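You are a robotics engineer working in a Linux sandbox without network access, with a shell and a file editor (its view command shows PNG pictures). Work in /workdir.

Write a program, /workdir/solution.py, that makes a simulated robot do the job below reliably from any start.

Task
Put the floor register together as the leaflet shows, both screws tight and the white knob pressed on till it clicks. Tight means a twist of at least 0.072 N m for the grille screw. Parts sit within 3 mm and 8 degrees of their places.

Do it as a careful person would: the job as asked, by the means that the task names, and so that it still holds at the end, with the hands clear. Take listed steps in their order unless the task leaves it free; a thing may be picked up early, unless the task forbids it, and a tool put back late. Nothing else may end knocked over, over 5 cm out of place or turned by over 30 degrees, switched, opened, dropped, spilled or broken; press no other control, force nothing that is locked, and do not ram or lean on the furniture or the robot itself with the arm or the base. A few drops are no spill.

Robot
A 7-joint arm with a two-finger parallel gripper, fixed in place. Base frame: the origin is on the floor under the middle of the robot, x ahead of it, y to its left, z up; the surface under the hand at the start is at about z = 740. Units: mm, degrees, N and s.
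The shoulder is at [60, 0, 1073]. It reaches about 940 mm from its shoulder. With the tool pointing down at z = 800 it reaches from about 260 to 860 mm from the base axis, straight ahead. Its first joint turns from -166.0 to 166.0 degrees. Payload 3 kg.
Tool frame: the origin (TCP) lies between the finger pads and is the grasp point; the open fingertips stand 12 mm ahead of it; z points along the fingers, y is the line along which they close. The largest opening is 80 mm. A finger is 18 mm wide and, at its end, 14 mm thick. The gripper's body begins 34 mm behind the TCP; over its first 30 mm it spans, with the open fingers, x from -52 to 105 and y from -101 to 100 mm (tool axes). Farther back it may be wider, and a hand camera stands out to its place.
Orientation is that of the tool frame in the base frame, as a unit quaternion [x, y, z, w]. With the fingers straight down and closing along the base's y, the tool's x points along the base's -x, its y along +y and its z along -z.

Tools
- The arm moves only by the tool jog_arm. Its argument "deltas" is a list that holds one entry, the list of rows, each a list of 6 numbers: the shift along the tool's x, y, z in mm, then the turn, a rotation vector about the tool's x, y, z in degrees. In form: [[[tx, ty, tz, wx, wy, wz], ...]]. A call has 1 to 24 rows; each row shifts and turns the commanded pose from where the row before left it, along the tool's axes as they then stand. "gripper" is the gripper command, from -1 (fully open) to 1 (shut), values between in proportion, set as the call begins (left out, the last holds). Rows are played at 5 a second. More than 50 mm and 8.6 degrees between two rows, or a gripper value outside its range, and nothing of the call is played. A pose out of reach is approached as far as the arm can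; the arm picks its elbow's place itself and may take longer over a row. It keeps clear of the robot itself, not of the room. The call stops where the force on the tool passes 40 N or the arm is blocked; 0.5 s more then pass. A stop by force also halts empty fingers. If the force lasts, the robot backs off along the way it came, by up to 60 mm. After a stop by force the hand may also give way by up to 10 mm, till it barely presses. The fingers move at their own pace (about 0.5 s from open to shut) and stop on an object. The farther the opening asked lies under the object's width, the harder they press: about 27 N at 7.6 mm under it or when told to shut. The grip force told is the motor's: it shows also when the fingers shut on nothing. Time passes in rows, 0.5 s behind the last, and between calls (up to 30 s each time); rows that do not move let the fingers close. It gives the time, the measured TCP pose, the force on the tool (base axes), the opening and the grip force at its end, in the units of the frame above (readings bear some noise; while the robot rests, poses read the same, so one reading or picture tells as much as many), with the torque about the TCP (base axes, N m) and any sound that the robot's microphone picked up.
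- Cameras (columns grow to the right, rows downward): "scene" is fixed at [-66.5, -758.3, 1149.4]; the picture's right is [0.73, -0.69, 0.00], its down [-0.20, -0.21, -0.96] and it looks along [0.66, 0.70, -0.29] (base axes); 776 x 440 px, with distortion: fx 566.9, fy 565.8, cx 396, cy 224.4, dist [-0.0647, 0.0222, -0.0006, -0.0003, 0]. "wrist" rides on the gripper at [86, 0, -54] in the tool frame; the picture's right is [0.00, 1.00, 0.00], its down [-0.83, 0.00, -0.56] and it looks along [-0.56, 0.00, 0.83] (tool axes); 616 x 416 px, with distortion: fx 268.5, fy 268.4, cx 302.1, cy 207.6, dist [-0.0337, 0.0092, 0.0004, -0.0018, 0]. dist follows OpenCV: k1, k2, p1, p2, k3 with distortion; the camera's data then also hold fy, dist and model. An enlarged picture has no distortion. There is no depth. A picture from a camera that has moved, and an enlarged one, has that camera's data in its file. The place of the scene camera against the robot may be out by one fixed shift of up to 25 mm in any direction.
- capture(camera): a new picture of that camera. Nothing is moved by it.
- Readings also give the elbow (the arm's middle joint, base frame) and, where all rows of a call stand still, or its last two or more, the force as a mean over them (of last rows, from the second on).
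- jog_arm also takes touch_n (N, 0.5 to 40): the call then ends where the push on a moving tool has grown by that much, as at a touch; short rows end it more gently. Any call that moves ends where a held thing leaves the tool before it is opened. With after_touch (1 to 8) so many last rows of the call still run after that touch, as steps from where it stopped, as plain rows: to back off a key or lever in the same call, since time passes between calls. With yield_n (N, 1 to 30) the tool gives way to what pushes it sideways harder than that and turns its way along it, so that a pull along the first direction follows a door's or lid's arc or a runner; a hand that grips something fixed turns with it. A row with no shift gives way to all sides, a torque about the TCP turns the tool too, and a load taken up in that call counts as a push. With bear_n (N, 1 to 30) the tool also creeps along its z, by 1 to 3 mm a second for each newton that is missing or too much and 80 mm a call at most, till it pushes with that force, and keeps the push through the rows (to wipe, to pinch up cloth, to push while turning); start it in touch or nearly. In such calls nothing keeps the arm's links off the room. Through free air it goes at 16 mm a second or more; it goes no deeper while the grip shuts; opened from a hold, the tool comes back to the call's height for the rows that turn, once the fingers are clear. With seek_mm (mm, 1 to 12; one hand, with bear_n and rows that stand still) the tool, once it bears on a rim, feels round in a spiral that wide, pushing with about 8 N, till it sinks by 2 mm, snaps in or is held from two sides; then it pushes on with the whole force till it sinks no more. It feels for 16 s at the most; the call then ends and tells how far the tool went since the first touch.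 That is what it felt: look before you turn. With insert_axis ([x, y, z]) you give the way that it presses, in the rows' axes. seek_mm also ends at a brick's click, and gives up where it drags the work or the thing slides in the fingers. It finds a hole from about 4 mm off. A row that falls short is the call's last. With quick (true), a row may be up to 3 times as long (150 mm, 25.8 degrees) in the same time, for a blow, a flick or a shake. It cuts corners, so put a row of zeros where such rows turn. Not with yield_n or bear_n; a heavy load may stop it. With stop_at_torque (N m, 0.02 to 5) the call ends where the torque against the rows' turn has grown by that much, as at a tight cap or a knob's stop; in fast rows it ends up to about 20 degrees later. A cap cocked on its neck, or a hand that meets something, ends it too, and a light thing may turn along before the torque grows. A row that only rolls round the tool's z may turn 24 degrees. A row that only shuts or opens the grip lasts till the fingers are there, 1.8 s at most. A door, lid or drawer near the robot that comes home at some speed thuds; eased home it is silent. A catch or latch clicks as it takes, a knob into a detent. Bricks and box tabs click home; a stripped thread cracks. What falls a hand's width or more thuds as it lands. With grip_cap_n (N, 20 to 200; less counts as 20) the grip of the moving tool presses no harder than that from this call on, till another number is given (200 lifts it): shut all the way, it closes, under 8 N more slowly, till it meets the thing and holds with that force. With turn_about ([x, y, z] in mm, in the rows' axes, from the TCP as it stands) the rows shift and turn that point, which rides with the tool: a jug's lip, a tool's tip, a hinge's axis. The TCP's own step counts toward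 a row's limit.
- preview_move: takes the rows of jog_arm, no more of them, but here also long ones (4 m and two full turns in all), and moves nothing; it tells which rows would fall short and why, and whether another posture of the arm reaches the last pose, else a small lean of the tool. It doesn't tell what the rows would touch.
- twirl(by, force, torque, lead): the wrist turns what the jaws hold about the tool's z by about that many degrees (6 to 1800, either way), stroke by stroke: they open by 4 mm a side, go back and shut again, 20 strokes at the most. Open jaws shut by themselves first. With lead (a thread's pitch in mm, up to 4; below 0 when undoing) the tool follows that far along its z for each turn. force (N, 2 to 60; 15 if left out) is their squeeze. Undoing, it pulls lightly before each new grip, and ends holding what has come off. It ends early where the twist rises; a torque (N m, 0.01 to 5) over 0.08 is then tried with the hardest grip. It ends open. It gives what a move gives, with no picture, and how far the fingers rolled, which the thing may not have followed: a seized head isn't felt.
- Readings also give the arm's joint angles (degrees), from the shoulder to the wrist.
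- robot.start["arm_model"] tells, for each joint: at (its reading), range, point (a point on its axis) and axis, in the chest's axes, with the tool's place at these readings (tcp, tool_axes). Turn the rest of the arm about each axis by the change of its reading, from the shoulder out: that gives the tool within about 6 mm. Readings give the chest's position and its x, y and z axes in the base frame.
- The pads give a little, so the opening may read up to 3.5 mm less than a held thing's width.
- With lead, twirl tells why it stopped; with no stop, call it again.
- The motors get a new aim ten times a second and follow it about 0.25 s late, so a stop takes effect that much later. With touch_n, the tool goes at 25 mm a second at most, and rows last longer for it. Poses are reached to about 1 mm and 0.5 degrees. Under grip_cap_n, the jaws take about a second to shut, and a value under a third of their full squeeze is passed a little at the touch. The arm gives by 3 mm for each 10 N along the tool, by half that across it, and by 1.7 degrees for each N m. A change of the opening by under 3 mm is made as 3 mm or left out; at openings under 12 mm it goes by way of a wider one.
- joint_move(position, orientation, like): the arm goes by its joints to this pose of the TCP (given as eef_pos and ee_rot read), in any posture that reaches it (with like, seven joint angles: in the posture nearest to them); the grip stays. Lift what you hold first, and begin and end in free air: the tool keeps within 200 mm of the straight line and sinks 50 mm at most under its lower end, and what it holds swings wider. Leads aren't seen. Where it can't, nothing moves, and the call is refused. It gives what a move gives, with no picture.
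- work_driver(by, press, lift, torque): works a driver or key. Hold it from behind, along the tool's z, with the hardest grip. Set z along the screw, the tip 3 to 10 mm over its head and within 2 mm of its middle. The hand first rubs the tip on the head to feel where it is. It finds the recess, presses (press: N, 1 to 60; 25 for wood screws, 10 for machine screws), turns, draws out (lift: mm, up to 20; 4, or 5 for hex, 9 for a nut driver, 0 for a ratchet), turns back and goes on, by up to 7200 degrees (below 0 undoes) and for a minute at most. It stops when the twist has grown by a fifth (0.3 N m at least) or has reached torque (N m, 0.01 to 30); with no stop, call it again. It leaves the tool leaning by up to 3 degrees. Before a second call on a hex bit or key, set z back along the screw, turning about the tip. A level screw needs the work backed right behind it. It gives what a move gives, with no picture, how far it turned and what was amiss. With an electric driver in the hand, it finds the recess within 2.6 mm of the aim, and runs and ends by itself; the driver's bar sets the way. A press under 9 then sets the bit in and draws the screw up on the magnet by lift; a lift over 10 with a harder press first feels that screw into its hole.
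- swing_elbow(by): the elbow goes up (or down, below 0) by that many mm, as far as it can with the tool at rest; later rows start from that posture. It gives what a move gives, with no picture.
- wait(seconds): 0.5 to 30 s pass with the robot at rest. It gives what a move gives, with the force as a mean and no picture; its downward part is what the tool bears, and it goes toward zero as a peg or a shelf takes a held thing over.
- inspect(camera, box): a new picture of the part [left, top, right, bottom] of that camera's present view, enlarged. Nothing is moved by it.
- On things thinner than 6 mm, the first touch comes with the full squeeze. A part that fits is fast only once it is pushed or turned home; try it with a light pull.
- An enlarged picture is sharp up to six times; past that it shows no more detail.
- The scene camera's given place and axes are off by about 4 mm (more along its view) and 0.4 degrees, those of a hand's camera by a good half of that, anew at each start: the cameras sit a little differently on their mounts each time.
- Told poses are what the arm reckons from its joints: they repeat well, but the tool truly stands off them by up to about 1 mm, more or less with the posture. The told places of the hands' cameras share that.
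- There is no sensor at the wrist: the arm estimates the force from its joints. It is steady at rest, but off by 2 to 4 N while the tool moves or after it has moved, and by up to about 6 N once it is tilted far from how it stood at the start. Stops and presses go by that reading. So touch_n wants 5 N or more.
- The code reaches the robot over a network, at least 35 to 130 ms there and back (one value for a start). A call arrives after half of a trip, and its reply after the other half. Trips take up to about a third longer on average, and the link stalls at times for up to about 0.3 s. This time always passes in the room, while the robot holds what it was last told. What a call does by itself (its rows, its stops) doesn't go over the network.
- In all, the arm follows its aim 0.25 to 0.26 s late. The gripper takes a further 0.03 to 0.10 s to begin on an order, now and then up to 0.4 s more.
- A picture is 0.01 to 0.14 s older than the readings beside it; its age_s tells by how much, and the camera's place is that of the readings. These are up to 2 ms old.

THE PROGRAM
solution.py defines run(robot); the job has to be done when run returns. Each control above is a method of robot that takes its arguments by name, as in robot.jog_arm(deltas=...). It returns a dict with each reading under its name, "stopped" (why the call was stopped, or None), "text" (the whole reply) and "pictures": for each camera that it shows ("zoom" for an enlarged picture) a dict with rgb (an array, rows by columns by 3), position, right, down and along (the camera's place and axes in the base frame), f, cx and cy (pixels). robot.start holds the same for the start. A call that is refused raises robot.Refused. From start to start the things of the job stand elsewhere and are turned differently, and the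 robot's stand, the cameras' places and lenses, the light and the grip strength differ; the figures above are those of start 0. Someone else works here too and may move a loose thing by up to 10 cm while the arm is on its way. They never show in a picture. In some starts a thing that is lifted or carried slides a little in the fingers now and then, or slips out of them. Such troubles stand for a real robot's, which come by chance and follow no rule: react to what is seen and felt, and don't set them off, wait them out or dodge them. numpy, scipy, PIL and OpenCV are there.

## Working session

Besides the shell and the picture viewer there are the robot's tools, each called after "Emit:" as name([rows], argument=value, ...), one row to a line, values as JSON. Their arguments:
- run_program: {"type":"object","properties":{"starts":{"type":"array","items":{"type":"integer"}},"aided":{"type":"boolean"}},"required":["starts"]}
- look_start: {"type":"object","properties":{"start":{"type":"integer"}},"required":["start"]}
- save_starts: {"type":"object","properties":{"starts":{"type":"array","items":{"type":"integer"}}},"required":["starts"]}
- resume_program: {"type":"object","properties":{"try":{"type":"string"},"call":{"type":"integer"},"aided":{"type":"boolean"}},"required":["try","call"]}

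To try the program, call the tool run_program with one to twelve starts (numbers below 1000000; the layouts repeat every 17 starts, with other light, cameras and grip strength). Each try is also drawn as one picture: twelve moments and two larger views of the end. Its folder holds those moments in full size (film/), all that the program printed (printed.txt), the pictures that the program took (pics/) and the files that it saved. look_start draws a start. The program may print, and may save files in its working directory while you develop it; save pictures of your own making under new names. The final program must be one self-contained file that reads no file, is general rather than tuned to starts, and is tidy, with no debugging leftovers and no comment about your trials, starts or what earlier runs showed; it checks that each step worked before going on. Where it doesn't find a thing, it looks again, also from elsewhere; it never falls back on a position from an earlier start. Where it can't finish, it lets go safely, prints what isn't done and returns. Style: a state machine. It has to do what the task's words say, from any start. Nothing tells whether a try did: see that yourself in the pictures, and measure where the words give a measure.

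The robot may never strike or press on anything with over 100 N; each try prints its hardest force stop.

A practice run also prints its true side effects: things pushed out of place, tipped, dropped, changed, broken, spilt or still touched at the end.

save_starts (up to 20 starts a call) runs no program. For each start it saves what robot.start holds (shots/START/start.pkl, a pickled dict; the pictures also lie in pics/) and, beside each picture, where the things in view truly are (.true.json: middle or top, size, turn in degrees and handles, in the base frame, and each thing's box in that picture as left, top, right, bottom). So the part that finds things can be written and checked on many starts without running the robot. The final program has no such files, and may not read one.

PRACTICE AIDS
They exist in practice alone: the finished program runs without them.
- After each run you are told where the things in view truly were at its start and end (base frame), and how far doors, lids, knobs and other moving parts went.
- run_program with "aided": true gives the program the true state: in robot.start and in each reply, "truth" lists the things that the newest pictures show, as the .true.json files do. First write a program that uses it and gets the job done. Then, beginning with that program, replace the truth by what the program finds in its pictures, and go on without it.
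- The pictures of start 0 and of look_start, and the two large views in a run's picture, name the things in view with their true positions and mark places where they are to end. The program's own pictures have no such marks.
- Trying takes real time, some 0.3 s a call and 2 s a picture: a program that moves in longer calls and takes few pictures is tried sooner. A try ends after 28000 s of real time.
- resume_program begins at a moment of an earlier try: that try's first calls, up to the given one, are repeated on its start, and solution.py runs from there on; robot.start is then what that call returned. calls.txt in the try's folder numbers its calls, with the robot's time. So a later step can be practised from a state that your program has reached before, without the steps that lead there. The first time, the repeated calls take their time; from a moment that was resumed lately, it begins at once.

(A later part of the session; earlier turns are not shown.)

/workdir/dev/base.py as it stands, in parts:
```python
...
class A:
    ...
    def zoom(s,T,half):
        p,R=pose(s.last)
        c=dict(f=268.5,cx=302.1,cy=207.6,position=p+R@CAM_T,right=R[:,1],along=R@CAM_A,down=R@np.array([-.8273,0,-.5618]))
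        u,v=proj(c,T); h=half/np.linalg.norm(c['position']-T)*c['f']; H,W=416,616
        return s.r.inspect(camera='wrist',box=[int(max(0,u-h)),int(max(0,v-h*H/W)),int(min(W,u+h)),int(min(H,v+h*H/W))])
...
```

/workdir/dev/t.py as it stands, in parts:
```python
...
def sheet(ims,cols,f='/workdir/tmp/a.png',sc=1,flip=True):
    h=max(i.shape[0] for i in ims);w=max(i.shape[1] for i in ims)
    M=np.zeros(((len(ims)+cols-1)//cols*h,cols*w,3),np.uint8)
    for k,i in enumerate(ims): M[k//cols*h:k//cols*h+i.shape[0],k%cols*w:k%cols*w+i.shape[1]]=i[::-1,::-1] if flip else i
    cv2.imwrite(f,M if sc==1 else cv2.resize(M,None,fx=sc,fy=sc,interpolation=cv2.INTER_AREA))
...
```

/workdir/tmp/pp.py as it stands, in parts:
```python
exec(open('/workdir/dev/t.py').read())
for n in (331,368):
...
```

Emit:
run_program(starts=[245,246,247,248,249,250,251,252,253,254,255,256])

```text
start 245: the program ran to its end; ended at 1406 s after 689 calls; force stops 0; side effects: none; picture: runs/075_start245/film.png
truly, at the start (base frame, mm): louver middle [291.0, 545.0, 750.0], turned 159.0 degrees; louver middle [161.0, 532.0, 750.0], turned -41.0 degrees; louver middle [128.0, 431.0, 750.0], turned 47.0 degrees; louver middle [92.0, 662.0, 750.0], turned 69.0 degrees; louver middle [429.0, 620.0, 750.0], turned -129.0 degrees; louver middle [340.0, 780.0, 750.0], turned 145.0 degrees; louver middle [183.0, 777.0, 750.0], turned 2.0 degrees; tie bar middle [758.0, 226.0, 772.0], turned -44.0 degrees; floor grille middle [401.0, 282.0, 745.0], turned -49.0 degrees; grille screw middle [744.0, 69.0, 743.0], turned -136.0 degrees; slide knob middle [818.0, 266.0, 749.0], turned -124.0 degrees; register frame middle [491.0, 421.0, 768.0], turned -45.0 degrees; screw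 block middle [658.0, 177.0, 749.0], turned -45.0 degrees; cross screwdriver middle [676.0, 74.0, 755.0], turned -49.0 degrees; slotted block middle [758.0, 226.0, 749.0], turned -44.0 degrees; leaflet middle [680.0, 603.0, 873.0], turned -42.0 degrees
truly, at the end (base frame, mm): louver middle [433.0, 480.0, 762.0], turned -45.0 degrees; louver middle [403.0, 510.0, 762.0], turned -45.0 degrees; louver middle [581.0, 332.0, 762.0], turned -45.0 degrees; louver middle [552.0, 362.0, 762.0], turned -45.0 degrees; louver middle [462.0, 450.0, 762.0], turned -45.0 degrees; louver middle [522.0, 391.0, 762.0], turned -45.0 degrees; louver middle [492.0, 421.0, 762.0], turned -45.0 degrees; tie bar middle [492.0, 421.0, 786.0], turned 135.0 degrees; floor grille middle [491.0, 421.0, 795.0], turned -45.0 degrees; grille screw middle [376.0, 536.0, 795.0], turned 166.0 degrees; grille screw middle [607.0, 305.0, 795.0], turned 165.0 degrees; slide knob middle [492.0, 421.0, 812.0], turned -27.0 degrees; register frame middle [491.0, 421.0, 768.0], turned -45.0 degrees; leaflet middle [680.0, 603.0, 873.0], turned -42.0 degrees; screw block middle [663.0, 182.0, 749.0], turned -44.0 degrees; slotted block middle [758.0, 225.0, 749.0], turned -44.0 degrees
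take_louver: no louver lies handy
take_driver: the driver does not lie handy
take_knob: the knob does not stand handy

start 246: the program ran to its end; ended at 1339 s after 647 calls; force stops 0; side effects: none; picture: runs/075_start246/film.png
truly, at the start (base frame, mm): louver middle [548.0, 292.0, 750.0], turned 54.0 degrees; louver middle [385.0, 370.0, 750.0], turned -33.0 degrees; louver middle [378.0, 496.0, 750.0], turned 133.0 degrees; louver middle [485.0, 469.0, 750.0], turned -9.0 degrees; louver middle [711.0, 315.0, 750.0], turned 154.0 degrees; louver middle [678.0, 449.0, 750.0], turned 168.0 degrees; louver middle [652.0, 140.0, 750.0], turned 7.0 degrees; tie bar middle [582.0, -366.0, 772.0], turned -106.0 degrees; floor grille middle [374.0, 5.0, 745.0], turned -92.0 degrees; grille screw middle [668.0, -65.0, 743.0], turned -93.0 degrees; grille screw middle [395.0, -217.0, 743.0], turned -64.0 degrees; slide knob middle [649.0, -174.0, 749.0], turned 54.0 degrees; register frame middle [545.0, 0.0, 768.0], turned -90.0 degrees; leaflet middle [809.0, -5.0, 873.0], turned -90.0 degrees; screw block middle [490.0, -290.0, 749.0], turned -90.0 degrees
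truly, at the end (base frame, mm): louver middle [545.0, -127.0, 762.0], turned -90.0 degrees; louver middle [545.0, 125.0, 762.0], turned -90.0 degrees; louver middle [545.0, -85.0, 762.0], turned -90.0 degrees; louver middle [545.0, 83.0, 762.0], turned -90.0 degrees; louver middle [545.0, 41.0, 762.0], turned -90.0 degrees; louver middle [545.0, -1.0, 762.0], turned -90.0 degrees; louver middle [545.0, -43.0, 762.0], turned -90.0 degrees; tie bar middle [545.0, -1.0, 786.0], turned -90.0 degrees; floor grille middle [545.0, -1.0, 795.0], turned -90.0 degrees; grille screw middle [544.0, -164.0, 795.0], turned 123.0 degrees; grille screw middle [546.0, 162.0, 795.0], turned -121.0 degrees; slide knob middle [545.0, -1.0, 812.0], turned 154.0 degrees; register frame middle [545.0, -1.0, 768.0], turned -90.0 degrees; leaflet middle [809.0, -5.0, 873.0], turned -90.0 degrees; screw block middle [490.0, -290.0, 749.0], turned -90.0 degrees; cross screwdriver middle [320.0, -315.0, 755.0], turned -102.0 degrees
take_knob: the knob does not stand handy

start 247: the program ran to its end; ended at 1335 s after 660 calls; force stops 1, the hardest at 40 N; side effects: none; picture: runs/075_start247/film.png
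truly, at the start (base frame, mm): louver middle [420.0, 240.0, 750.0], turned -101.0 degrees; louver middle [410.0, 363.0, 750.0], turned -96.0 degrees; louver middle [314.0, 390.0, 750.0], turned 173.0 degrees; louver middle [411.0, 488.0, 750.0], turned 93.0 degrees; louver middle [562.0, 223.0, 750.0], turned -83.0 degrees; louver middle [540.0, 345.0, 750.0], turned -90.0 degrees; louver middle [592.0, 438.0, 750.0], turned 161.0 degrees; tie bar middle [676.0, -345.0, 772.0], turned -76.0 degrees; floor grille middle [380.0, 2.0, 745.0], turned -91.0 degrees; grille screw middle [398.0, -88.0, 751.0], turned -51.0 degrees; grille screw middle [340.0, -207.0, 743.0], turned -175.0 degrees; slide knob middle [564.0, -452.0, 749.0], turned -12.0 degrees; register frame middle [545.0, 0.0, 768.0], turned -90.0 degrees; leaflet middle [810.0, 84.0, 873.0], turned -91.0 degrees; screw block middle [490.0, -290.0, 749.0], turned -90.0 degrees
truly, at the end (base frame, mm): louver middle [545.0, 83.0, 762.0], turned -90.0 degrees; louver middle [544.0, 41.0, 762.0], turned -90.0 degrees; louver middle [545.0, -1.0, 762.0], turned -90.0 degrees; louver middle [544.0, -85.0, 762.0], turned -90.0 degrees; louver middle [545.0, -43.0, 762.0], turned -90.0 degrees; louver middle [545.0, 125.0, 762.0], turned -90.0 degrees; louver middle [545.0, -127.0, 762.0], turned -90.0 degrees; tie bar middle [544.0, -1.0, 786.0], turned 90.0 degrees; floor grille middle [545.0, -1.0, 795.0], turned 90.0 degrees; grille screw middle [544.0, -163.0, 795.0], turned -55.0 degrees; grille screw middle [546.0, 163.0, 795.0], turned 85.0 degrees; slide knob middle [544.0, -1.0, 812.0], turned 102.0 degrees; register frame middle [545.0, 0.0, 768.0], turned -90.0 degrees; leaflet middle [810.0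, 84.0, 873.0], turned -91.0 degrees; screw block middle [490.0, -290.0, 749.0], turned -90.0 degrees; cross screwdriver middle [355.0, -353.0, 755.0], turned -91.0 degrees
seat_louver: the arm stopped: stopped in row 5: the held thing left the tool; the commanded pose is now the measured one
seat_louver: the louver does not sit in the fingers as it should
insert_screw: the arm stopped: stopped in row 6: the held thing left the tool; the commanded pose is now the measured one

start 248: the program ran to its end; ended at 1498 s after 722 calls; force stops 0; side effects: none; picture: runs/075_start248/film.png
truly, at the start (base frame, mm): louver middle [402.0, 328.0, 750.0], turned -83.0 degrees; louver middle [481.0, 446.0, 750.0], turned -88.0 degrees; louver middle [524.0, 583.0, 750.0], turned -133.0 degrees; louver middle [352.0, 441.0, 750.0], turned 143.0 degrees; louver middle [511.0, 342.0, 750.0], turned 25.0 degrees; louver middle [362.0, 583.0, 750.0], turned 64.0 degrees; louver middle [643.0, 354.0, 750.0], turned -156.0 degrees; tie bar middle [566.0, -289.0, 772.0], turned -81.0 degrees; floor grille middle [397.0, 87.0, 745.0], turned -90.0 degrees; grille screw middle [642.0, -244.0, 743.0], turned -99.0 degrees; grille screw middle [658.0, -354.0, 743.0], turned -17.0 degrees; slide knob middle [754.0, -251.0, 749.0], turned -102.0 degrees; register frame middle [545.0, 100.0, 768.0], turned -90.0 degrees
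truly, at the end (base frame, mm): louver middle [545.0, 183.0, 762.0], turned -90.0 degrees; louver middle [545.0, 225.0, 762.0], turned -90.0 degrees; louver middle [545.0, 141.0, 762.0], turned -90.0 degrees; louver middle [545.0, -27.0, 762.0], turned -90.0 degrees; louver middle [545.0, 57.0, 762.0], turned -90.0 degrees; louver middle [545.0, 16.0, 762.0], turned -90.0 degrees; louver middle [545.0, 100.0, 762.0], turned -90.0 degrees; tie bar middle [545.0, 100.0, 786.0], turned 90.0 degrees; floor grille middle [545.0, 99.0, 795.0], turned -90.0 degrees; grille screw middle [545.0, -63.0, 795.0], turned 125.0 degrees; grille screw middle [545.0, 263.0, 795.0], turned -52.0 degrees; slide knob middle [545.0, 100.0, 812.0], turned -16.0 degrees; register frame middle [545.0, 100.0, 768.0], turned -90.0 degrees; leaflet middle [753.0, 15.0, 873.0], turned -89.0 degrees; screw block middle [490.0, -190.0, 749.0], turned -90.0 degrees
take_knob: the knob does not stand handy

start 249: the program ran to its end; ended at 1798 s after 940 calls; force stops 0; side effects: none; picture: runs/075_start249/film.png
truly, at the start (base frame, mm): louver middle [516.0, -21.0, 750.0], turned -127.0 degrees; louver middle [555.0, 143.0, 750.0], turned -47.0 degrees; louver middle [607.0, 96.0, 750.0], turned -50.0 degrees; louver middle [701.0, 137.0, 750.0], turned -138.0 degrees; louver middle [778.0, 77.0, 750.0], turned 126.0 degrees; louver middle [671.0, -53.0, 750.0], turned -5.0 degrees; louver middle [756.0, -147.0, 750.0], turned 175.0 degrees; tie bar middle [219.0, -581.0, 772.0], turned -125.0 degrees; floor grille middle [351.0, -184.0, 745.0], turned -142.0 degrees; grille screw middle [285.0, -173.0, 754.0], turned -79.0 degrees; grille screw middle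 [279.0, -217.0, 749.0], turned -176.0 degrees; slide knob middle [324.0, -449.0, 749.0], turned -38.0 degrees; register frame middle [491.0, -279.0, 768.0], turned -135.0 degrees; leaflet middle [598.0, -459.0, 873.0], turned -128.0 degrees; screw block middle [247.0, -445.0, 749.0], turned -135.0 degrees
truly, at the end (base frame, mm): louver middle [462.0, -308.0, 762.0], turned -135.0 degrees; louver middle [551.0, -219.0, 762.0], turned -135.0 degrees; louver middle [581.0, -190.0, 762.0], turned -135.0 degrees; louver middle [521.0, -249.0, 762.0], turned -135.0 degrees; louver middle [432.0, -338.0, 762.0], turned -135.0 degrees; louver middle [402.0, -367.0, 762.0], turned -135.0 degrees; louver middle [492.0, -278.0, 762.0], turned -135.0 degrees; tie bar middle [492.0, -278.0, 786.0], turned 45.0 degrees; floor grille middle [491.0, -279.0, 795.0], turned -135.0 degrees; grille screw middle [607.0, -163.0, 795.0], turned -137.0 degrees; grille screw middle [376.0, -394.0, 795.0], turned 101.0 degrees; slide knob middle [492.0, -278.0, 812.0], turned -45.0 degrees; register frame middle [491.0, -279.0, 768.0], turned -135.0 degrees; leaflet middle [598.0, -459.0, 873.0], turned -128.0 degrees; screw block middle [247.0, -445.0, 749.0], turned -135.0 degrees; cross screwdriver middle [120.0, -433.0, 755.0], turned -144.0 degrees
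seat_louver: the arm stopped: stopped in row 5: the held thing left the tool; the commanded pose is now the measured one
take_louver: the arm stopped: stopped in row 5: the held thing left the tool; the commanded pose is now the measured one
take_louver: the louver is not where it was
take_screw: something is in the way of the screw
take_screw: something is in the way of the screw
align_driver: the arm stopped: stopped in row 7: the held thing left the tool; the commanded pose is now the measured one

start 250: the program ran to its end; ended at 1224 s after 588 calls; force stops 0; side effects: none; picture: runs/075_start250/film.png
truly, at the start (base frame, mm): louver middle [487.0, 535.0, 750.0], turned 157.0 degrees; louver middle [353.0, 334.0, 750.0], turned -15.0 degrees; louver middle [671.0, 276.0, 750.0], turned -7.0 degrees; louver middle [374.0, 496.0, 750.0], turned -18.0 degrees; louver middle [497.0, 277.0, 750.0], turned -103.0 degrees; louver middle [524.0, 352.0, 750.0], turned -90.0 degrees; louver middle [619.0, 477.0, 750.0], turned -53.0 degrees; tie bar middle [575.0, -278.0, 772.0], turned -92.0 degrees; floor grille middle [393.0, 31.0, 745.0], turned -93.0 degrees; grille screw middle [668.0, -34.0, 743.0], turned -123.0 degrees; grille screw middle [463.0, -326.0, 743.0], turned 93.0 degrees; slide knob middle [636.0, -106.0, 749.0], turned -104.0 degrees; register frame middle [545.0, 50.0, 768.0], turned -90.0 degrees; leaflet middle [819.0, 74.0, 873.0], turned -92.0 degrees
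truly, at the end (base frame, mm): louver middle [545.0, 8.0, 762.0], turned -90.0 degrees; louver middle [545.0, 50.0, 762.0], turned -90.0 degrees; louver middle [545.0, -75.0, 762.0], turned -90.0 degrees; louver middle [545.0, 92.0, 762.0], turned -90.0 degrees; louver middle [545.0, -34.0, 762.0], turned -90.0 degrees; louver middle [544.0, 134.0, 762.0], turned -90.0 degrees; louver middle [544.0, 176.0, 762.0], turned -90.0 degrees; tie bar middle [544.0, 51.0, 786.0], turned -90.0 degrees; floor grille middle [545.0, 50.0, 795.0], turned -90.0 degrees; grille screw middle [545.0, 213.0, 795.0], turned -114.0 degrees; grille screw middle [545.0, -113.0, 795.0], turned 91.0 degrees; slide knob middle [544.0, 51.0, 812.0], turned -95.0 degrees; register frame middle [545.0, 50.0, 768.0], turned -90.0 degrees; leaflet middle [819.0, 74.0, 873.0], turned -92.0 degrees; screw block middle [490.0, -240.0, 749.0], turned -90.0 degrees; slotted block middle [575.0, -278.0, 749.0], turned -92.0 degrees
take_knob: the knob does not stand handy

start 251: the program ran to its end; ended at 1924 s after 990 calls; force stops 2, the hardest at 40 N; side effects: none; picture: runs/075_start251/film.png
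truly, at the start (base frame, mm): louver middle [384.0, 322.0, 750.0], turned 109.0 degrees; louver middle [498.0, 448.0, 750.0], turned -92.0 degrees; louver middle [345.0, 485.0, 750.0], turned -110.0 degrees; louver middle [500.0, 588.0, 750.0], turned -136.0 degrees; louver middle [496.0, 345.0, 750.0], turned 154.0 degrees; louver middle [660.0, 358.0, 750.0], turned 2.0 degrees; louver middle [590.0, 357.0, 750.0], turned -12.0 degrees; tie bar middle [601.0, -258.0, 772.0], turned -85.0 degrees; floor grille middle [380.0, 61.0, 745.0], turned -97.0 degrees; grille screw middle [390.0, -328.0, 743.0], turned -106.0 degrees; grille screw middle [631.0, 2.0, 743.0], turned 21.0 degrees; slide knob middle [774.0, -211.0, 749.0], turned -164.0 degrees; screw block middle [490.0, -190.0, 749.0], turned -90.0 degrees; slotted block middle [601.0, -258.0, 749.0], turned -85.0 degrees; register frame middle [545.0, 100.0, 768.0], turned -90.0 degrees; cross screwdriver middle [341.0, -251.0, 755.0], turned -91.0 degrees
truly, at the end (base frame, mm): louver middle [545.0, 16.0, 762.0], turned -90.0 degrees; louver middle [546.0, 227.0, 762.0], turned -90.0 degrees; louver middle [546.0, 184.0, 762.0], turned -90.0 degrees; louver middle [545.0, 142.0, 762.0], turned -90.0 degrees; louver middle [546.0, 100.0, 762.0], turned -90.0 degrees; louver middle [544.0, -26.0, 762.0], turned -90.0 degrees; louver middle [545.0, 58.0, 762.0], turned -90.0 degrees; tie bar middle [546.0, 101.0, 786.0], turned 90.0 degrees; floor grille middle [545.0, 100.0, 795.0], turned -90.0 degrees; grille screw middle [545.0, 263.0, 795.0], turned -2.0 degrees; grille screw middle [545.0, -63.0, 795.0], turned 179.0 degrees; slide knob middle [546.0, 101.0, 812.0], turned -68.0 degrees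; register frame middle [545.0, 100.0, 768.0], turned -90.0 degrees; leaflet middle [810.0, 169.0, 873.0], turned -85.0 degrees; screw block middle [490.0, -190.0, 749.0], turned -90.0 degrees; cross screwdriver middle [343.0, -253.0, 755.0], turned -92.0 degrees
clear_screws: something is in the way of the screw
clear_screws: something is in the way of the screw
clear_screws: something is in the way of the screw
insert_screw: the arm stopped: stopped in row 3: the held thing left the tool; the commanded pose is now the measured one
insert_screw: the arm stopped: stopped in row 17: the held thing left the tool; the commanded pose is now the measured one
take_screw: the fingers missed the screw
insert_screw: the arm stopped: stopped in row 12: the held thing left the tool; the commanded pose is now the measured one
take_screw: the arm stopped: stopped in row 8: the held thing left the tool; the commanded pose is now the measured one

start 252: the program ran to its end; ended at 1246 s after 572 calls; force stops 0; side effects: none; picture: runs/075_start252/film.png
truly, at the start (base frame, mm): louver middle [460.0, 284.0, 750.0], turned -84.0 degrees; louver middle [476.0, 359.0, 750.0], turned -86.0 degrees; louver middle [360.0, 320.0, 750.0], turned -11.0 degrees; louver middle [462.0, 481.0, 750.0], turned 64.0 degrees; louver middle [573.0, 526.0, 750.0], turned -16.0 degrees; louver middle [611.0, 398.0, 750.0], turned -89.0 degrees; louver middle [773.0, 327.0, 750.0], turned 99.0 degrees; tie bar middle [707.0, -301.0, 772.0], turned -93.0 degrees; floor grille middle [443.0, 55.0, 745.0], turned -87.0 degrees; grille screw middle [383.0, -89.0, 753.0], turned -144.0 degrees; grille screw middle [648.0, -215.0, 743.0], turned -95.0 degrees; slide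 knob middle [474.0, -172.0, 749.0], turned 37.0 degrees; register frame middle [595.0, 50.0, 768.0], turned -90.0 degrees
truly, at the end (base frame, mm): louver middle [595.0, 49.0, 762.0], turned -90.0 degrees; louver middle [595.0, 91.0, 762.0], turned -90.0 degrees; louver middle [595.0, 7.0, 762.0], turned -90.0 degrees; louver middle [595.0, -77.0, 762.0], turned -90.0 degrees; louver middle [595.0, 133.0, 762.0], turned -90.0 degrees; louver middle [595.0, 175.0, 762.0], turned -90.0 degrees; louver middle [595.0, -35.0, 762.0], turned -90.0 degrees; tie bar middle [596.0, 49.0, 786.0], turned -90.0 degrees; floor grille middle [595.0, 49.0, 795.0], turned -90.0 degrees; grille screw middle [595.0, -113.0, 795.0], turned -28.0 degrees; grille screw middle [594.0, 213.0, 795.0], turned -93.0 degrees; slide knob middle [596.0, 49.0, 812.0], turned 132.0 degrees; register frame middle [595.0, 50.0, 768.0], turned -90.0 degrees; leaflet middle [850.0, 43.0, 873.0], turned -89.0 degrees; screw block middle [540.0, -240.0, 749.0], turned -90.0 degrees; cross screwdriver middle [450.0, -332.0, 755.0], turned -99.0 degrees

start 253: the program ran to its end; ended at 1427 s after 665 calls; force stops 0; side effects: none; picture: runs/075_start253/film.png
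truly, at the start (base frame, mm): louver middle [343.0, 277.0, 750.0], turned -112.0 degrees; louver middle [397.0, 376.0, 750.0], turned -73.0 degrees; louver middle [421.0, 493.0, 750.0], turned -73.0 degrees; louver middle [360.0, 566.0, 750.0], turned -87.0 degrees; louver middle [654.0, 243.0, 750.0], turned -19.0 degrees; louver middle [495.0, 291.0, 750.0], turned -92.0 degrees; louver middle [594.0, 405.0, 750.0], turned -17.0 degrees; tie bar middle [582.0, -346.0, 772.0], turned -90.0 degrees; floor grille middle [369.0, 45.0, 745.0], turned -87.0 degrees; grille screw middle [485.0, -373.0, 743.0], turned -105.0 degrees; grille screw middle [645.0, -88.0, 743.0], turned 174.0 degrees; slide knob middle [749.0, -312.0, 749.0], turned -167.0 degrees; register frame middle [545.0, 50.0, 768.0], turned -90.0 degrees; screw block middle [490.0, -240.0, 749.0], turned -90.0 degrees; leaflet middle [809.0, 9.0, 873.0], turned -90.0 degrees
truly, at the end (base frame, mm): louver middle [545.0, 8.0, 762.0], turned -90.0 degrees; louver middle [545.0, 134.0, 762.0], turned -90.0 degrees; louver middle [546.0, 92.0, 762.0], turned -90.0 degrees; louver middle [545.0, 50.0, 762.0], turned -90.0 degrees; louver middle [545.0, -76.0, 762.0], turned -90.0 degrees; louver middle [545.0, -34.0, 762.0], turned -90.0 degrees; louver middle [546.0, 176.0, 762.0], turned -90.0 degrees; tie bar middle [545.0, 50.0, 786.0], turned 90.0 degrees; floor grille middle [545.0, 49.0, 795.0], turned 90.0 degrees; grille screw middle [545.0, 213.0, 795.0], turned -48.0 degrees; grille screw middle [544.0, -113.0, 795.0], turned 151.0 degrees; slide knob middle [545.0, 50.0, 812.0], turned -114.0 degrees; register frame middle [545.0, 50.0, 768.0], turned -90.0 degrees; leaflet middle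 [809.0, 9.0, 873.0], turned -90.0 degrees; screw block middle [490.0, -240.0, 749.0], turned -90.0 degrees; cross screwdriver middle [341.0, -284.0, 755.0], turned -76.0 degrees
seat_louver: the arm stopped: stopped in row 6: the held thing left the tool; the commanded pose is now the measured one
take_screw: the hand has no way to its pose

start 254: the program ran to its end; ended at 3721 s after 2235 calls; force stops 1, the hardest at 40 N; side effects: none; picture: runs/075_start254/film.png
truly, at the start (base frame, mm): louver middle [353.0, 407.0, 750.0], turned -84.0 degrees; louver middle [342.0, 487.0, 750.0], turned -87.0 degrees; louver middle [329.0, 578.0, 750.0], turned 87.0 degrees; louver middle [385.0, 648.0, 750.0], turned -93.0 degrees; louver middle [556.0, 461.0, 750.0], turned -93.0 degrees; louver middle [612.0, 636.0, 750.0], turned 173.0 degrees; louver middle [458.0, 716.0, 750.0], turned -94.0 degrees; tie bar middle [584.0, -152.0, 772.0], turned -91.0 degrees; floor grille middle [363.0, 188.0, 745.0], turned -91.0 degrees; grille screw middle [436.0, 19.0, 743.0], turned -15.0 degrees; grille screw middle [343.0, 127.0, 754.0], turned 96.0 degrees; slide knob middle [438.0, -196.0, 749.0], turned -5.0 degrees; register frame middle [545.0, 200.0, 768.0], turned -90.0 degrees; screw block middle [490.0, -90.0, 749.0], turned -90.0 degrees; leaflet middle [781.0, 102.0, 873.0], turned -89.0 degrees; cross screwdriver middle [341.0, -174.0, 755.0], turned -94.0 degrees
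truly, at the end (base frame, mm): louver middle [546.0, 283.0, 762.0], turned -90.0 degrees; louver middle [546.0, 326.0, 762.0], turned -90.0 degrees; louver middle [546.0, 74.0, 762.0], turned -90.0 degrees; louver middle [546.0, 241.0, 762.0], turned -90.0 degrees; louver middle [546.0, 199.0, 762.0], turned -90.0 degrees; louver middle [546.0, 116.0, 762.0], turned -90.0 degrees; louver middle [546.0, 158.0, 762.0], turned -90.0 degrees; tie bar middle [546.0, 200.0, 786.0], turned -90.0 degrees; floor grille middle [545.0, 200.0, 795.0], turned -90.0 degrees; grille screw middle [545.0, 36.0, 795.0], turned -4.0 degrees; grille screw middle [546.0, 362.0, 795.0], turned -41.0 degrees; slide knob middle [546.0, 200.0, 812.0], turned 100.0 degrees; register frame middle [545.0, 199.0, 768.0], turned -90.0 degrees; leaflet middle [781.0, 102.0, 873.0], turned -89.0 degrees; screw block middle [491.0, -90.0, 749.0], turned -91.0 degrees; slotted block middle [583.0, -151.0, 749.0], turned -92.0 degrees
seat_louver: the arm stopped: stopped in row 9: the held thing left the tool; the commanded pose is now the measured one
take_louver: no louver lies handy
take_louver: the fingers missed the louver
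take_screw: the arm stopped: stopped in row 13: the held thing left the tool; the commanded pose is now the measured one
align_driver: the arm stopped: stopped in row 19: the held thing left the tool; the commanded pose is now the measured one
align_driver: the arm stopped: stopped in row 6: the held thing left the tool; the commanded pose is now the measured one
find_stray: the driver is nowhere in sight
take_driver: the driver is not where it was
find_stray: the driver is nowhere in sight
take_driver: the driver does not lie handy
take_stray: the fingers missed the driver
find_stray: the driver is nowhere in sight
take_driver: the driver does not lie handy
find_stray: the driver is nowhere in sight
take_driver: the driver is not where it was
lay_stray: the arm stopped: stopped in row 9: the held thing left the tool; the commanded pose is now the measured one
align_driver: the arm did not reach its pose
align_driver: the hand has no way to its pose
recover: the arm stopped: stopped in row 9: the held thing left the tool; the commanded pose is now the measured one
return_driver: the arm stopped: stopped in row 24: the held thing left the tool; the commanded pose is now the measured one

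start 255: the program ran to its end; ended at 1373 s after 652 calls; force stops 0; side effects: none; picture: runs/075_start255/film.png
truly, at the start (base frame, mm): louver middle [441.0, 243.0, 750.0], turned -100.0 degrees; louver middle [470.0, 351.0, 750.0], turned -12.0 degrees; louver middle [382.0, 431.0, 750.0], turned 5.0 degrees; louver middle [496.0, 495.0, 750.0], turned -97.0 degrees; louver middle [653.0, 516.0, 750.0], turned -4.0 degrees; louver middle [687.0, 314.0, 750.0], turned 178.0 degrees; louver middle [593.0, 370.0, 750.0], turned 55.0 degrees; tie bar middle [724.0, -331.0, 772.0], turned -78.0 degrees; floor grille middle [430.0, 13.0, 745.0], turned -82.0 degrees; grille screw middle [697.0, -75.0, 744.0], turned -172.0 degrees; grille screw middle [484.0, -121.0, 754.0], turned 120.0 degrees; slide knob middle [587.0, -339.0, 749.0], turned 116.0 degrees
truly, at the end (base frame, mm): louver middle [595.0, -35.0, 762.0], turned -90.0 degrees; louver middle [595.0, 133.0, 762.0], turned -90.0 degrees; louver middle [595.0, 91.0, 762.0], turned -90.0 degrees; louver middle [596.0, 175.0, 762.0], turned -90.0 degrees; louver middle [595.0, 7.0, 762.0], turned -90.0 degrees; louver middle [595.0, 49.0, 762.0], turned -90.0 degrees; louver middle [594.0, -77.0, 762.0], turned -90.0 degrees; tie bar middle [595.0, 49.0, 786.0], turned 90.0 degrees; floor grille middle [595.0, 49.0, 795.0], turned -90.0 degrees; grille screw middle [594.0, -113.0, 795.0], turned 126.0 degrees; grille screw middle [595.0, 213.0, 795.0], turned -58.0 degrees; slide knob middle [595.0, 49.0, 812.0], turned -139.0 degrees; register frame middle [595.0, 50.0, 768.0], turned -90.0 degrees; leaflet middle [867.0, 33.0, 873.0], turned -89.0 degrees; screw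 block middle [540.0, -240.0, 749.0], turned -90.0 degrees; cross screwdriver middle [406.0, -295.0, 755.0], turned -85.0 degrees

start 256: the program ran to its end; ended at 1378 s after 658 calls; force stops 0; side effects: none; picture: runs/075_start256/film.png
truly, at the start (base frame, mm): louver middle [400.0, 294.0, 750.0], turned -92.0 degrees; louver middle [406.0, 361.0, 750.0], turned -91.0 degrees; louver middle [402.0, 431.0, 750.0], turned -89.0 degrees; louver middle [390.0, 534.0, 750.0], turned -15.0 degrees; louver middle [563.0, 535.0, 750.0], turned -54.0 degrees; louver middle [639.0, 314.0, 750.0], turned -173.0 degrees; louver middle [524.0, 323.0, 750.0], turned 179.0 degrees; tie bar middle [565.0, -329.0, 772.0], turned -91.0 degrees; floor grille middle [354.0, 72.0, 745.0], turned -88.0 degrees; grille screw middle [464.0, -22.0, 743.0], turned -169.0 degrees; slide knob middle [723.0, -288.0, 749.0], turned 21.0 degrees; register frame middle [545.0, 50.0, 768.0], turned -90.0 degrees
truly, at the end (base frame, mm): louver middle [545.0, 91.0, 762.0], turned -90.0 degrees; louver middle [545.0, 8.0, 762.0], turned -90.0 degrees; louver middle [544.0, 176.0, 762.0], turned -90.0 degrees; louver middle [544.0, 134.0, 762.0], turned -90.0 degrees; louver middle [545.0, 50.0, 762.0], turned -90.0 degrees; louver middle [545.0, -34.0, 762.0], turned -90.0 degrees; louver middle [545.0, -76.0, 762.0], turned -90.0 degrees; tie bar middle [545.0, 49.0, 786.0], turned -90.0 degrees; floor grille middle [545.0, 49.0, 795.0], turned 90.0 degrees; grille screw middle [545.0, -113.0, 795.0], turned 35.0 degrees; grille screw middle [545.0, 213.0, 795.0], turned -53.0 degrees; slide knob middle [545.0, 49.0, 812.0], turned 89.0 degrees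; register frame middle [545.0, 50.0, 768.0], turned -90.0 degrees; leaflet middle [795.0, 42.0, 873.0], turned -91.0 degrees; screw block middle [490.0, -240.0, 749.0], turned -90.0 degrees; cross screwdriver middle [333.0, -293.0, 755.0], turned -87.0 degrees
take_screw: something is in the way of the screw
align_driver: the driver's tip is not in sight
align_driver: the driver's tip is not in sight
set_knob_on: the arm stopped: stopped in row 24: the held thing left the tool; the commanded pose is now the measured one
```

View /workdir/runs/075_start254/film.png

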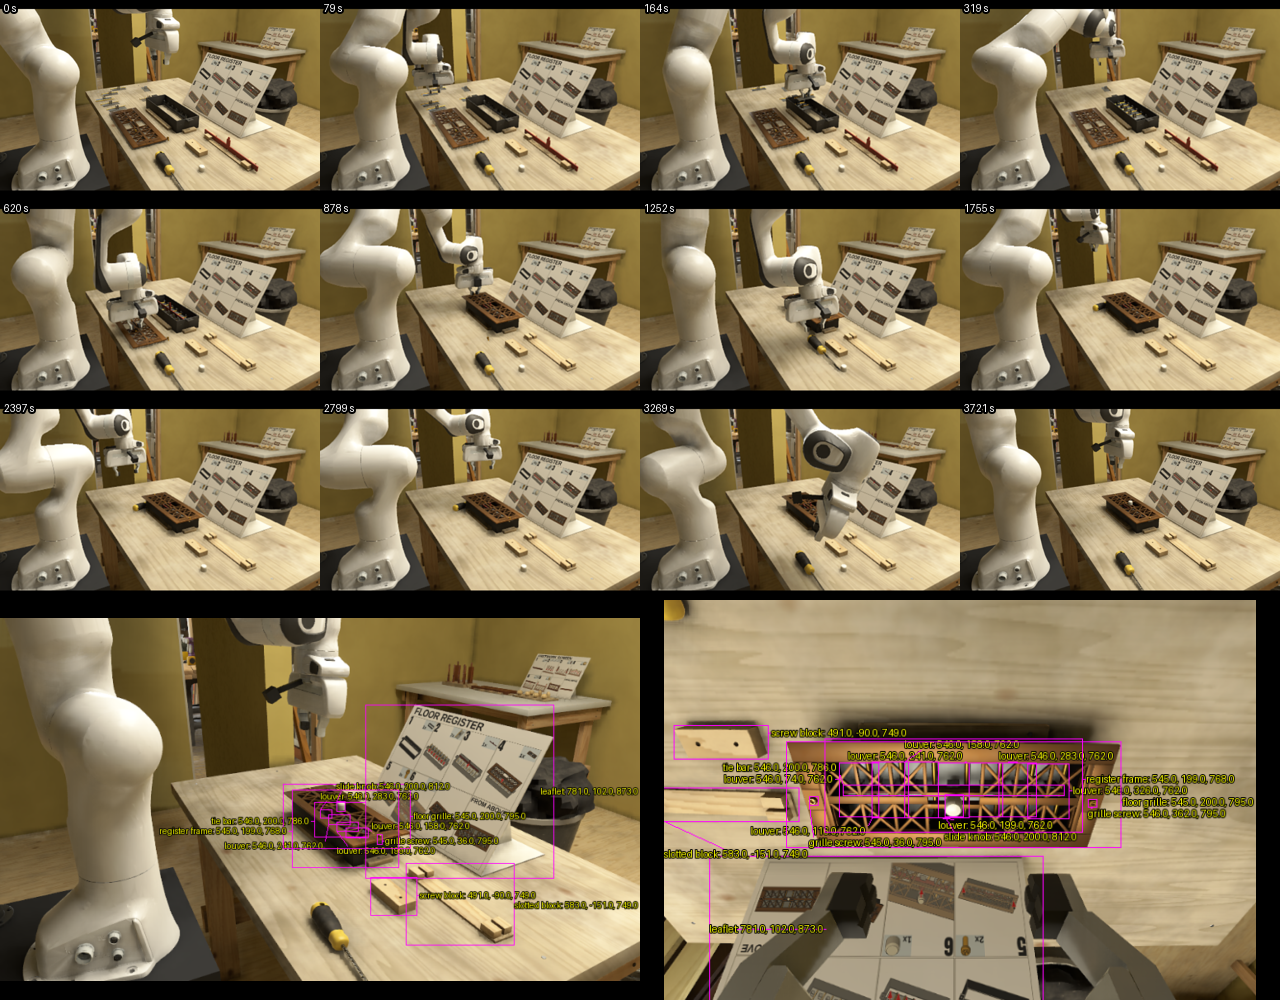

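```bash
cd /workdir; for d in runs/075_start*; do echo $d $(grep -c work_driver $d/calls.txt) drives, $(grep -c twirl $d/calls.txt) twirls, notdone=$(grep -c "Not done" $d/printed.txt); done; ls runs/075_start254; grep -n "work_driver" runs/075_start254/calls.txt
```

```text
runs/075_start245 2 drives, 4 twirls, notdone=0
runs/075_start246 3 drives, 4 twirls, notdone=0
runs/075_start247 2 drives, 4 twirls, notdone=0
runs/075_start248 4 drives, 4 twirls, notdone=0
runs/075_start249 3 drives, 4 twirls, notdone=0
runs/075_start250 2 drives, 4 twirls, notdone=0
runs/075_start251 3 drives, 4 twirls, notdone=0
runs/075_start252 2 drives, 4 twirls, notdone=0
runs/075_start253 4 drives, 4 twirls, notdone=0
runs/075_start254 5 drives, 4 twirls, notdone=0
runs/075_start255 4 drives, 4 twirls, notdone=0
runs/075_start256 2 drives, 4 twirls, notdone=0
calls.txt
film
film.png
pics
printed.txt
solution.py
706:706 1352.7 s work_driver
725:725 1415.2 s work_driver
2067:2067 3367.8 s work_driver
2084:2084 3442.9 s work_driver
2135:2135 3566.4 s work_driver
```

```bash
cd /workdir && ls runs/075_start254/pics/*.png | wc -l; ls runs/075_start254/pics | grep png | sort -n | awk -F_ '$1>725 && $1<900' | tr '\n' ' '; sed -n 725,790p runs/075_start254/calls.txt | tr '\n' ';'
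```

```text
421
728_zoom.png 732_zoom.png 736_zoom.png 758_zoom.png 762_zoom.png 777_zoom.png 781_zoom.png 800_zoom.png 804_zoom.png 808_zoom.png 812_zoom.png 816_zoom.png 820_zoom.png 825_zoom.png 829_zoom.png 833_zoom.png 837_zoom.png 843_zoom.png 850_zoom.png 854_zoom.png 858_zoom.png 862_zoom.png 866_zoom.png 870_zoom.png 874_zoom.png 878_zoom.png 882_zoom.png 886_zoom.png 890_zoom.png 894_zoom.png 898_zoom.png 725 1415.2 s work_driver;726 1417.2 s jog_arm;727 1419.1 s jog_arm;728 1419.4 s preview_move;729 1422.4 s jog_arm;730 1427.2 s jog_arm;731 1428.5 s jog_arm;732 1429.9 s jog_arm;733 1431.0 s wait;734 1433.8 s jog_arm;735 1433.9 s preview_move;736 1436.3 s jog_arm;737 1437.4 s wait;738 1437.4 s inspect;739 1437.6 s preview_move;740 1440.9 s jog_arm;741 1442.0 s wait;742 1442.1 s inspect;743 1442.2 s preview_move;744 1445.6 s jog_arm;745 1446.7 s wait;746 1446.7 s inspect;747 1447.1 s preview_move;748 1451.2 s jog_arm;749 1452.3 s wait;750 1452.4 s inspect;751 1452.6 s preview_move;752 1456.0 s jog_arm;753 1457.0 s wait;754 1457.1 s inspect;755 1457.3 s preview_move;756 1460.7 s jog_arm;757 1461.7 s wait;758 1461.8 s inspect;759 1462.1 s preview_move;760 1467.5 s jog_arm;761 1468.3 s jog_arm;762 1469.4 s wait;763 1469.4 s inspect;764 1469.6 s preview_move;765 1472.3 s jog_arm;766 1473.4 s wait;767 1473.5 s inspect;768 1473.6 s preview_move;769 1476.4 s jog_arm;770 1477.5 s wait;771 1477.5 s inspect;772 1477.8 s preview_move;773 1482.6 s jog_arm;774 1483.7 s wait;775 1483.8 s inspect;776 1484.1 s preview_move;777 1489.4 s jog_arm;778 1494.8 s jog_arm;779 1495.6 s jog_arm;780 1496.7 s wait;781 1496.7 s inspect;782 1497.2 s preview_move;783 1502.5 s jog_arm;784 1507.9 s jog_arm;785 1511.1 s jog_arm;786 1512.2 s wait;787 1512.3 s inspect;788 1512.5 s preview_move;789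 1517.1 s jog_arm;790 1518.2 s wait;# notes (dev only)
```

```bash
cd /workdir && cat > tmp/v254.py <<'EOF'
exec(open('/workdir/dev/t.py').read())
fs=sorted(glob.glob('runs/075_start254/pics/*zoom.png'),key=lambda f:int(os.path.basename(f).split('_')[0]))
fs=[f for f in fs if 725<int(os.path.basename(f).split('_')[0])<900]
ims=[]
for f in fs[:24]:
    im=cv2.imread(f)[::-1,::-1].copy(); im=cv2.resize(im,(400,270)); cv2.putText(im,os.path.basename(f)[:4],(5,20),0,.7,(0,0,255),2); ims.append(im)
sheet(ims,4,flip=False)
EOF
python3 tmp/v254.py; cat runs/075_start254/printed.txt | wc -l
```

```text
20
```

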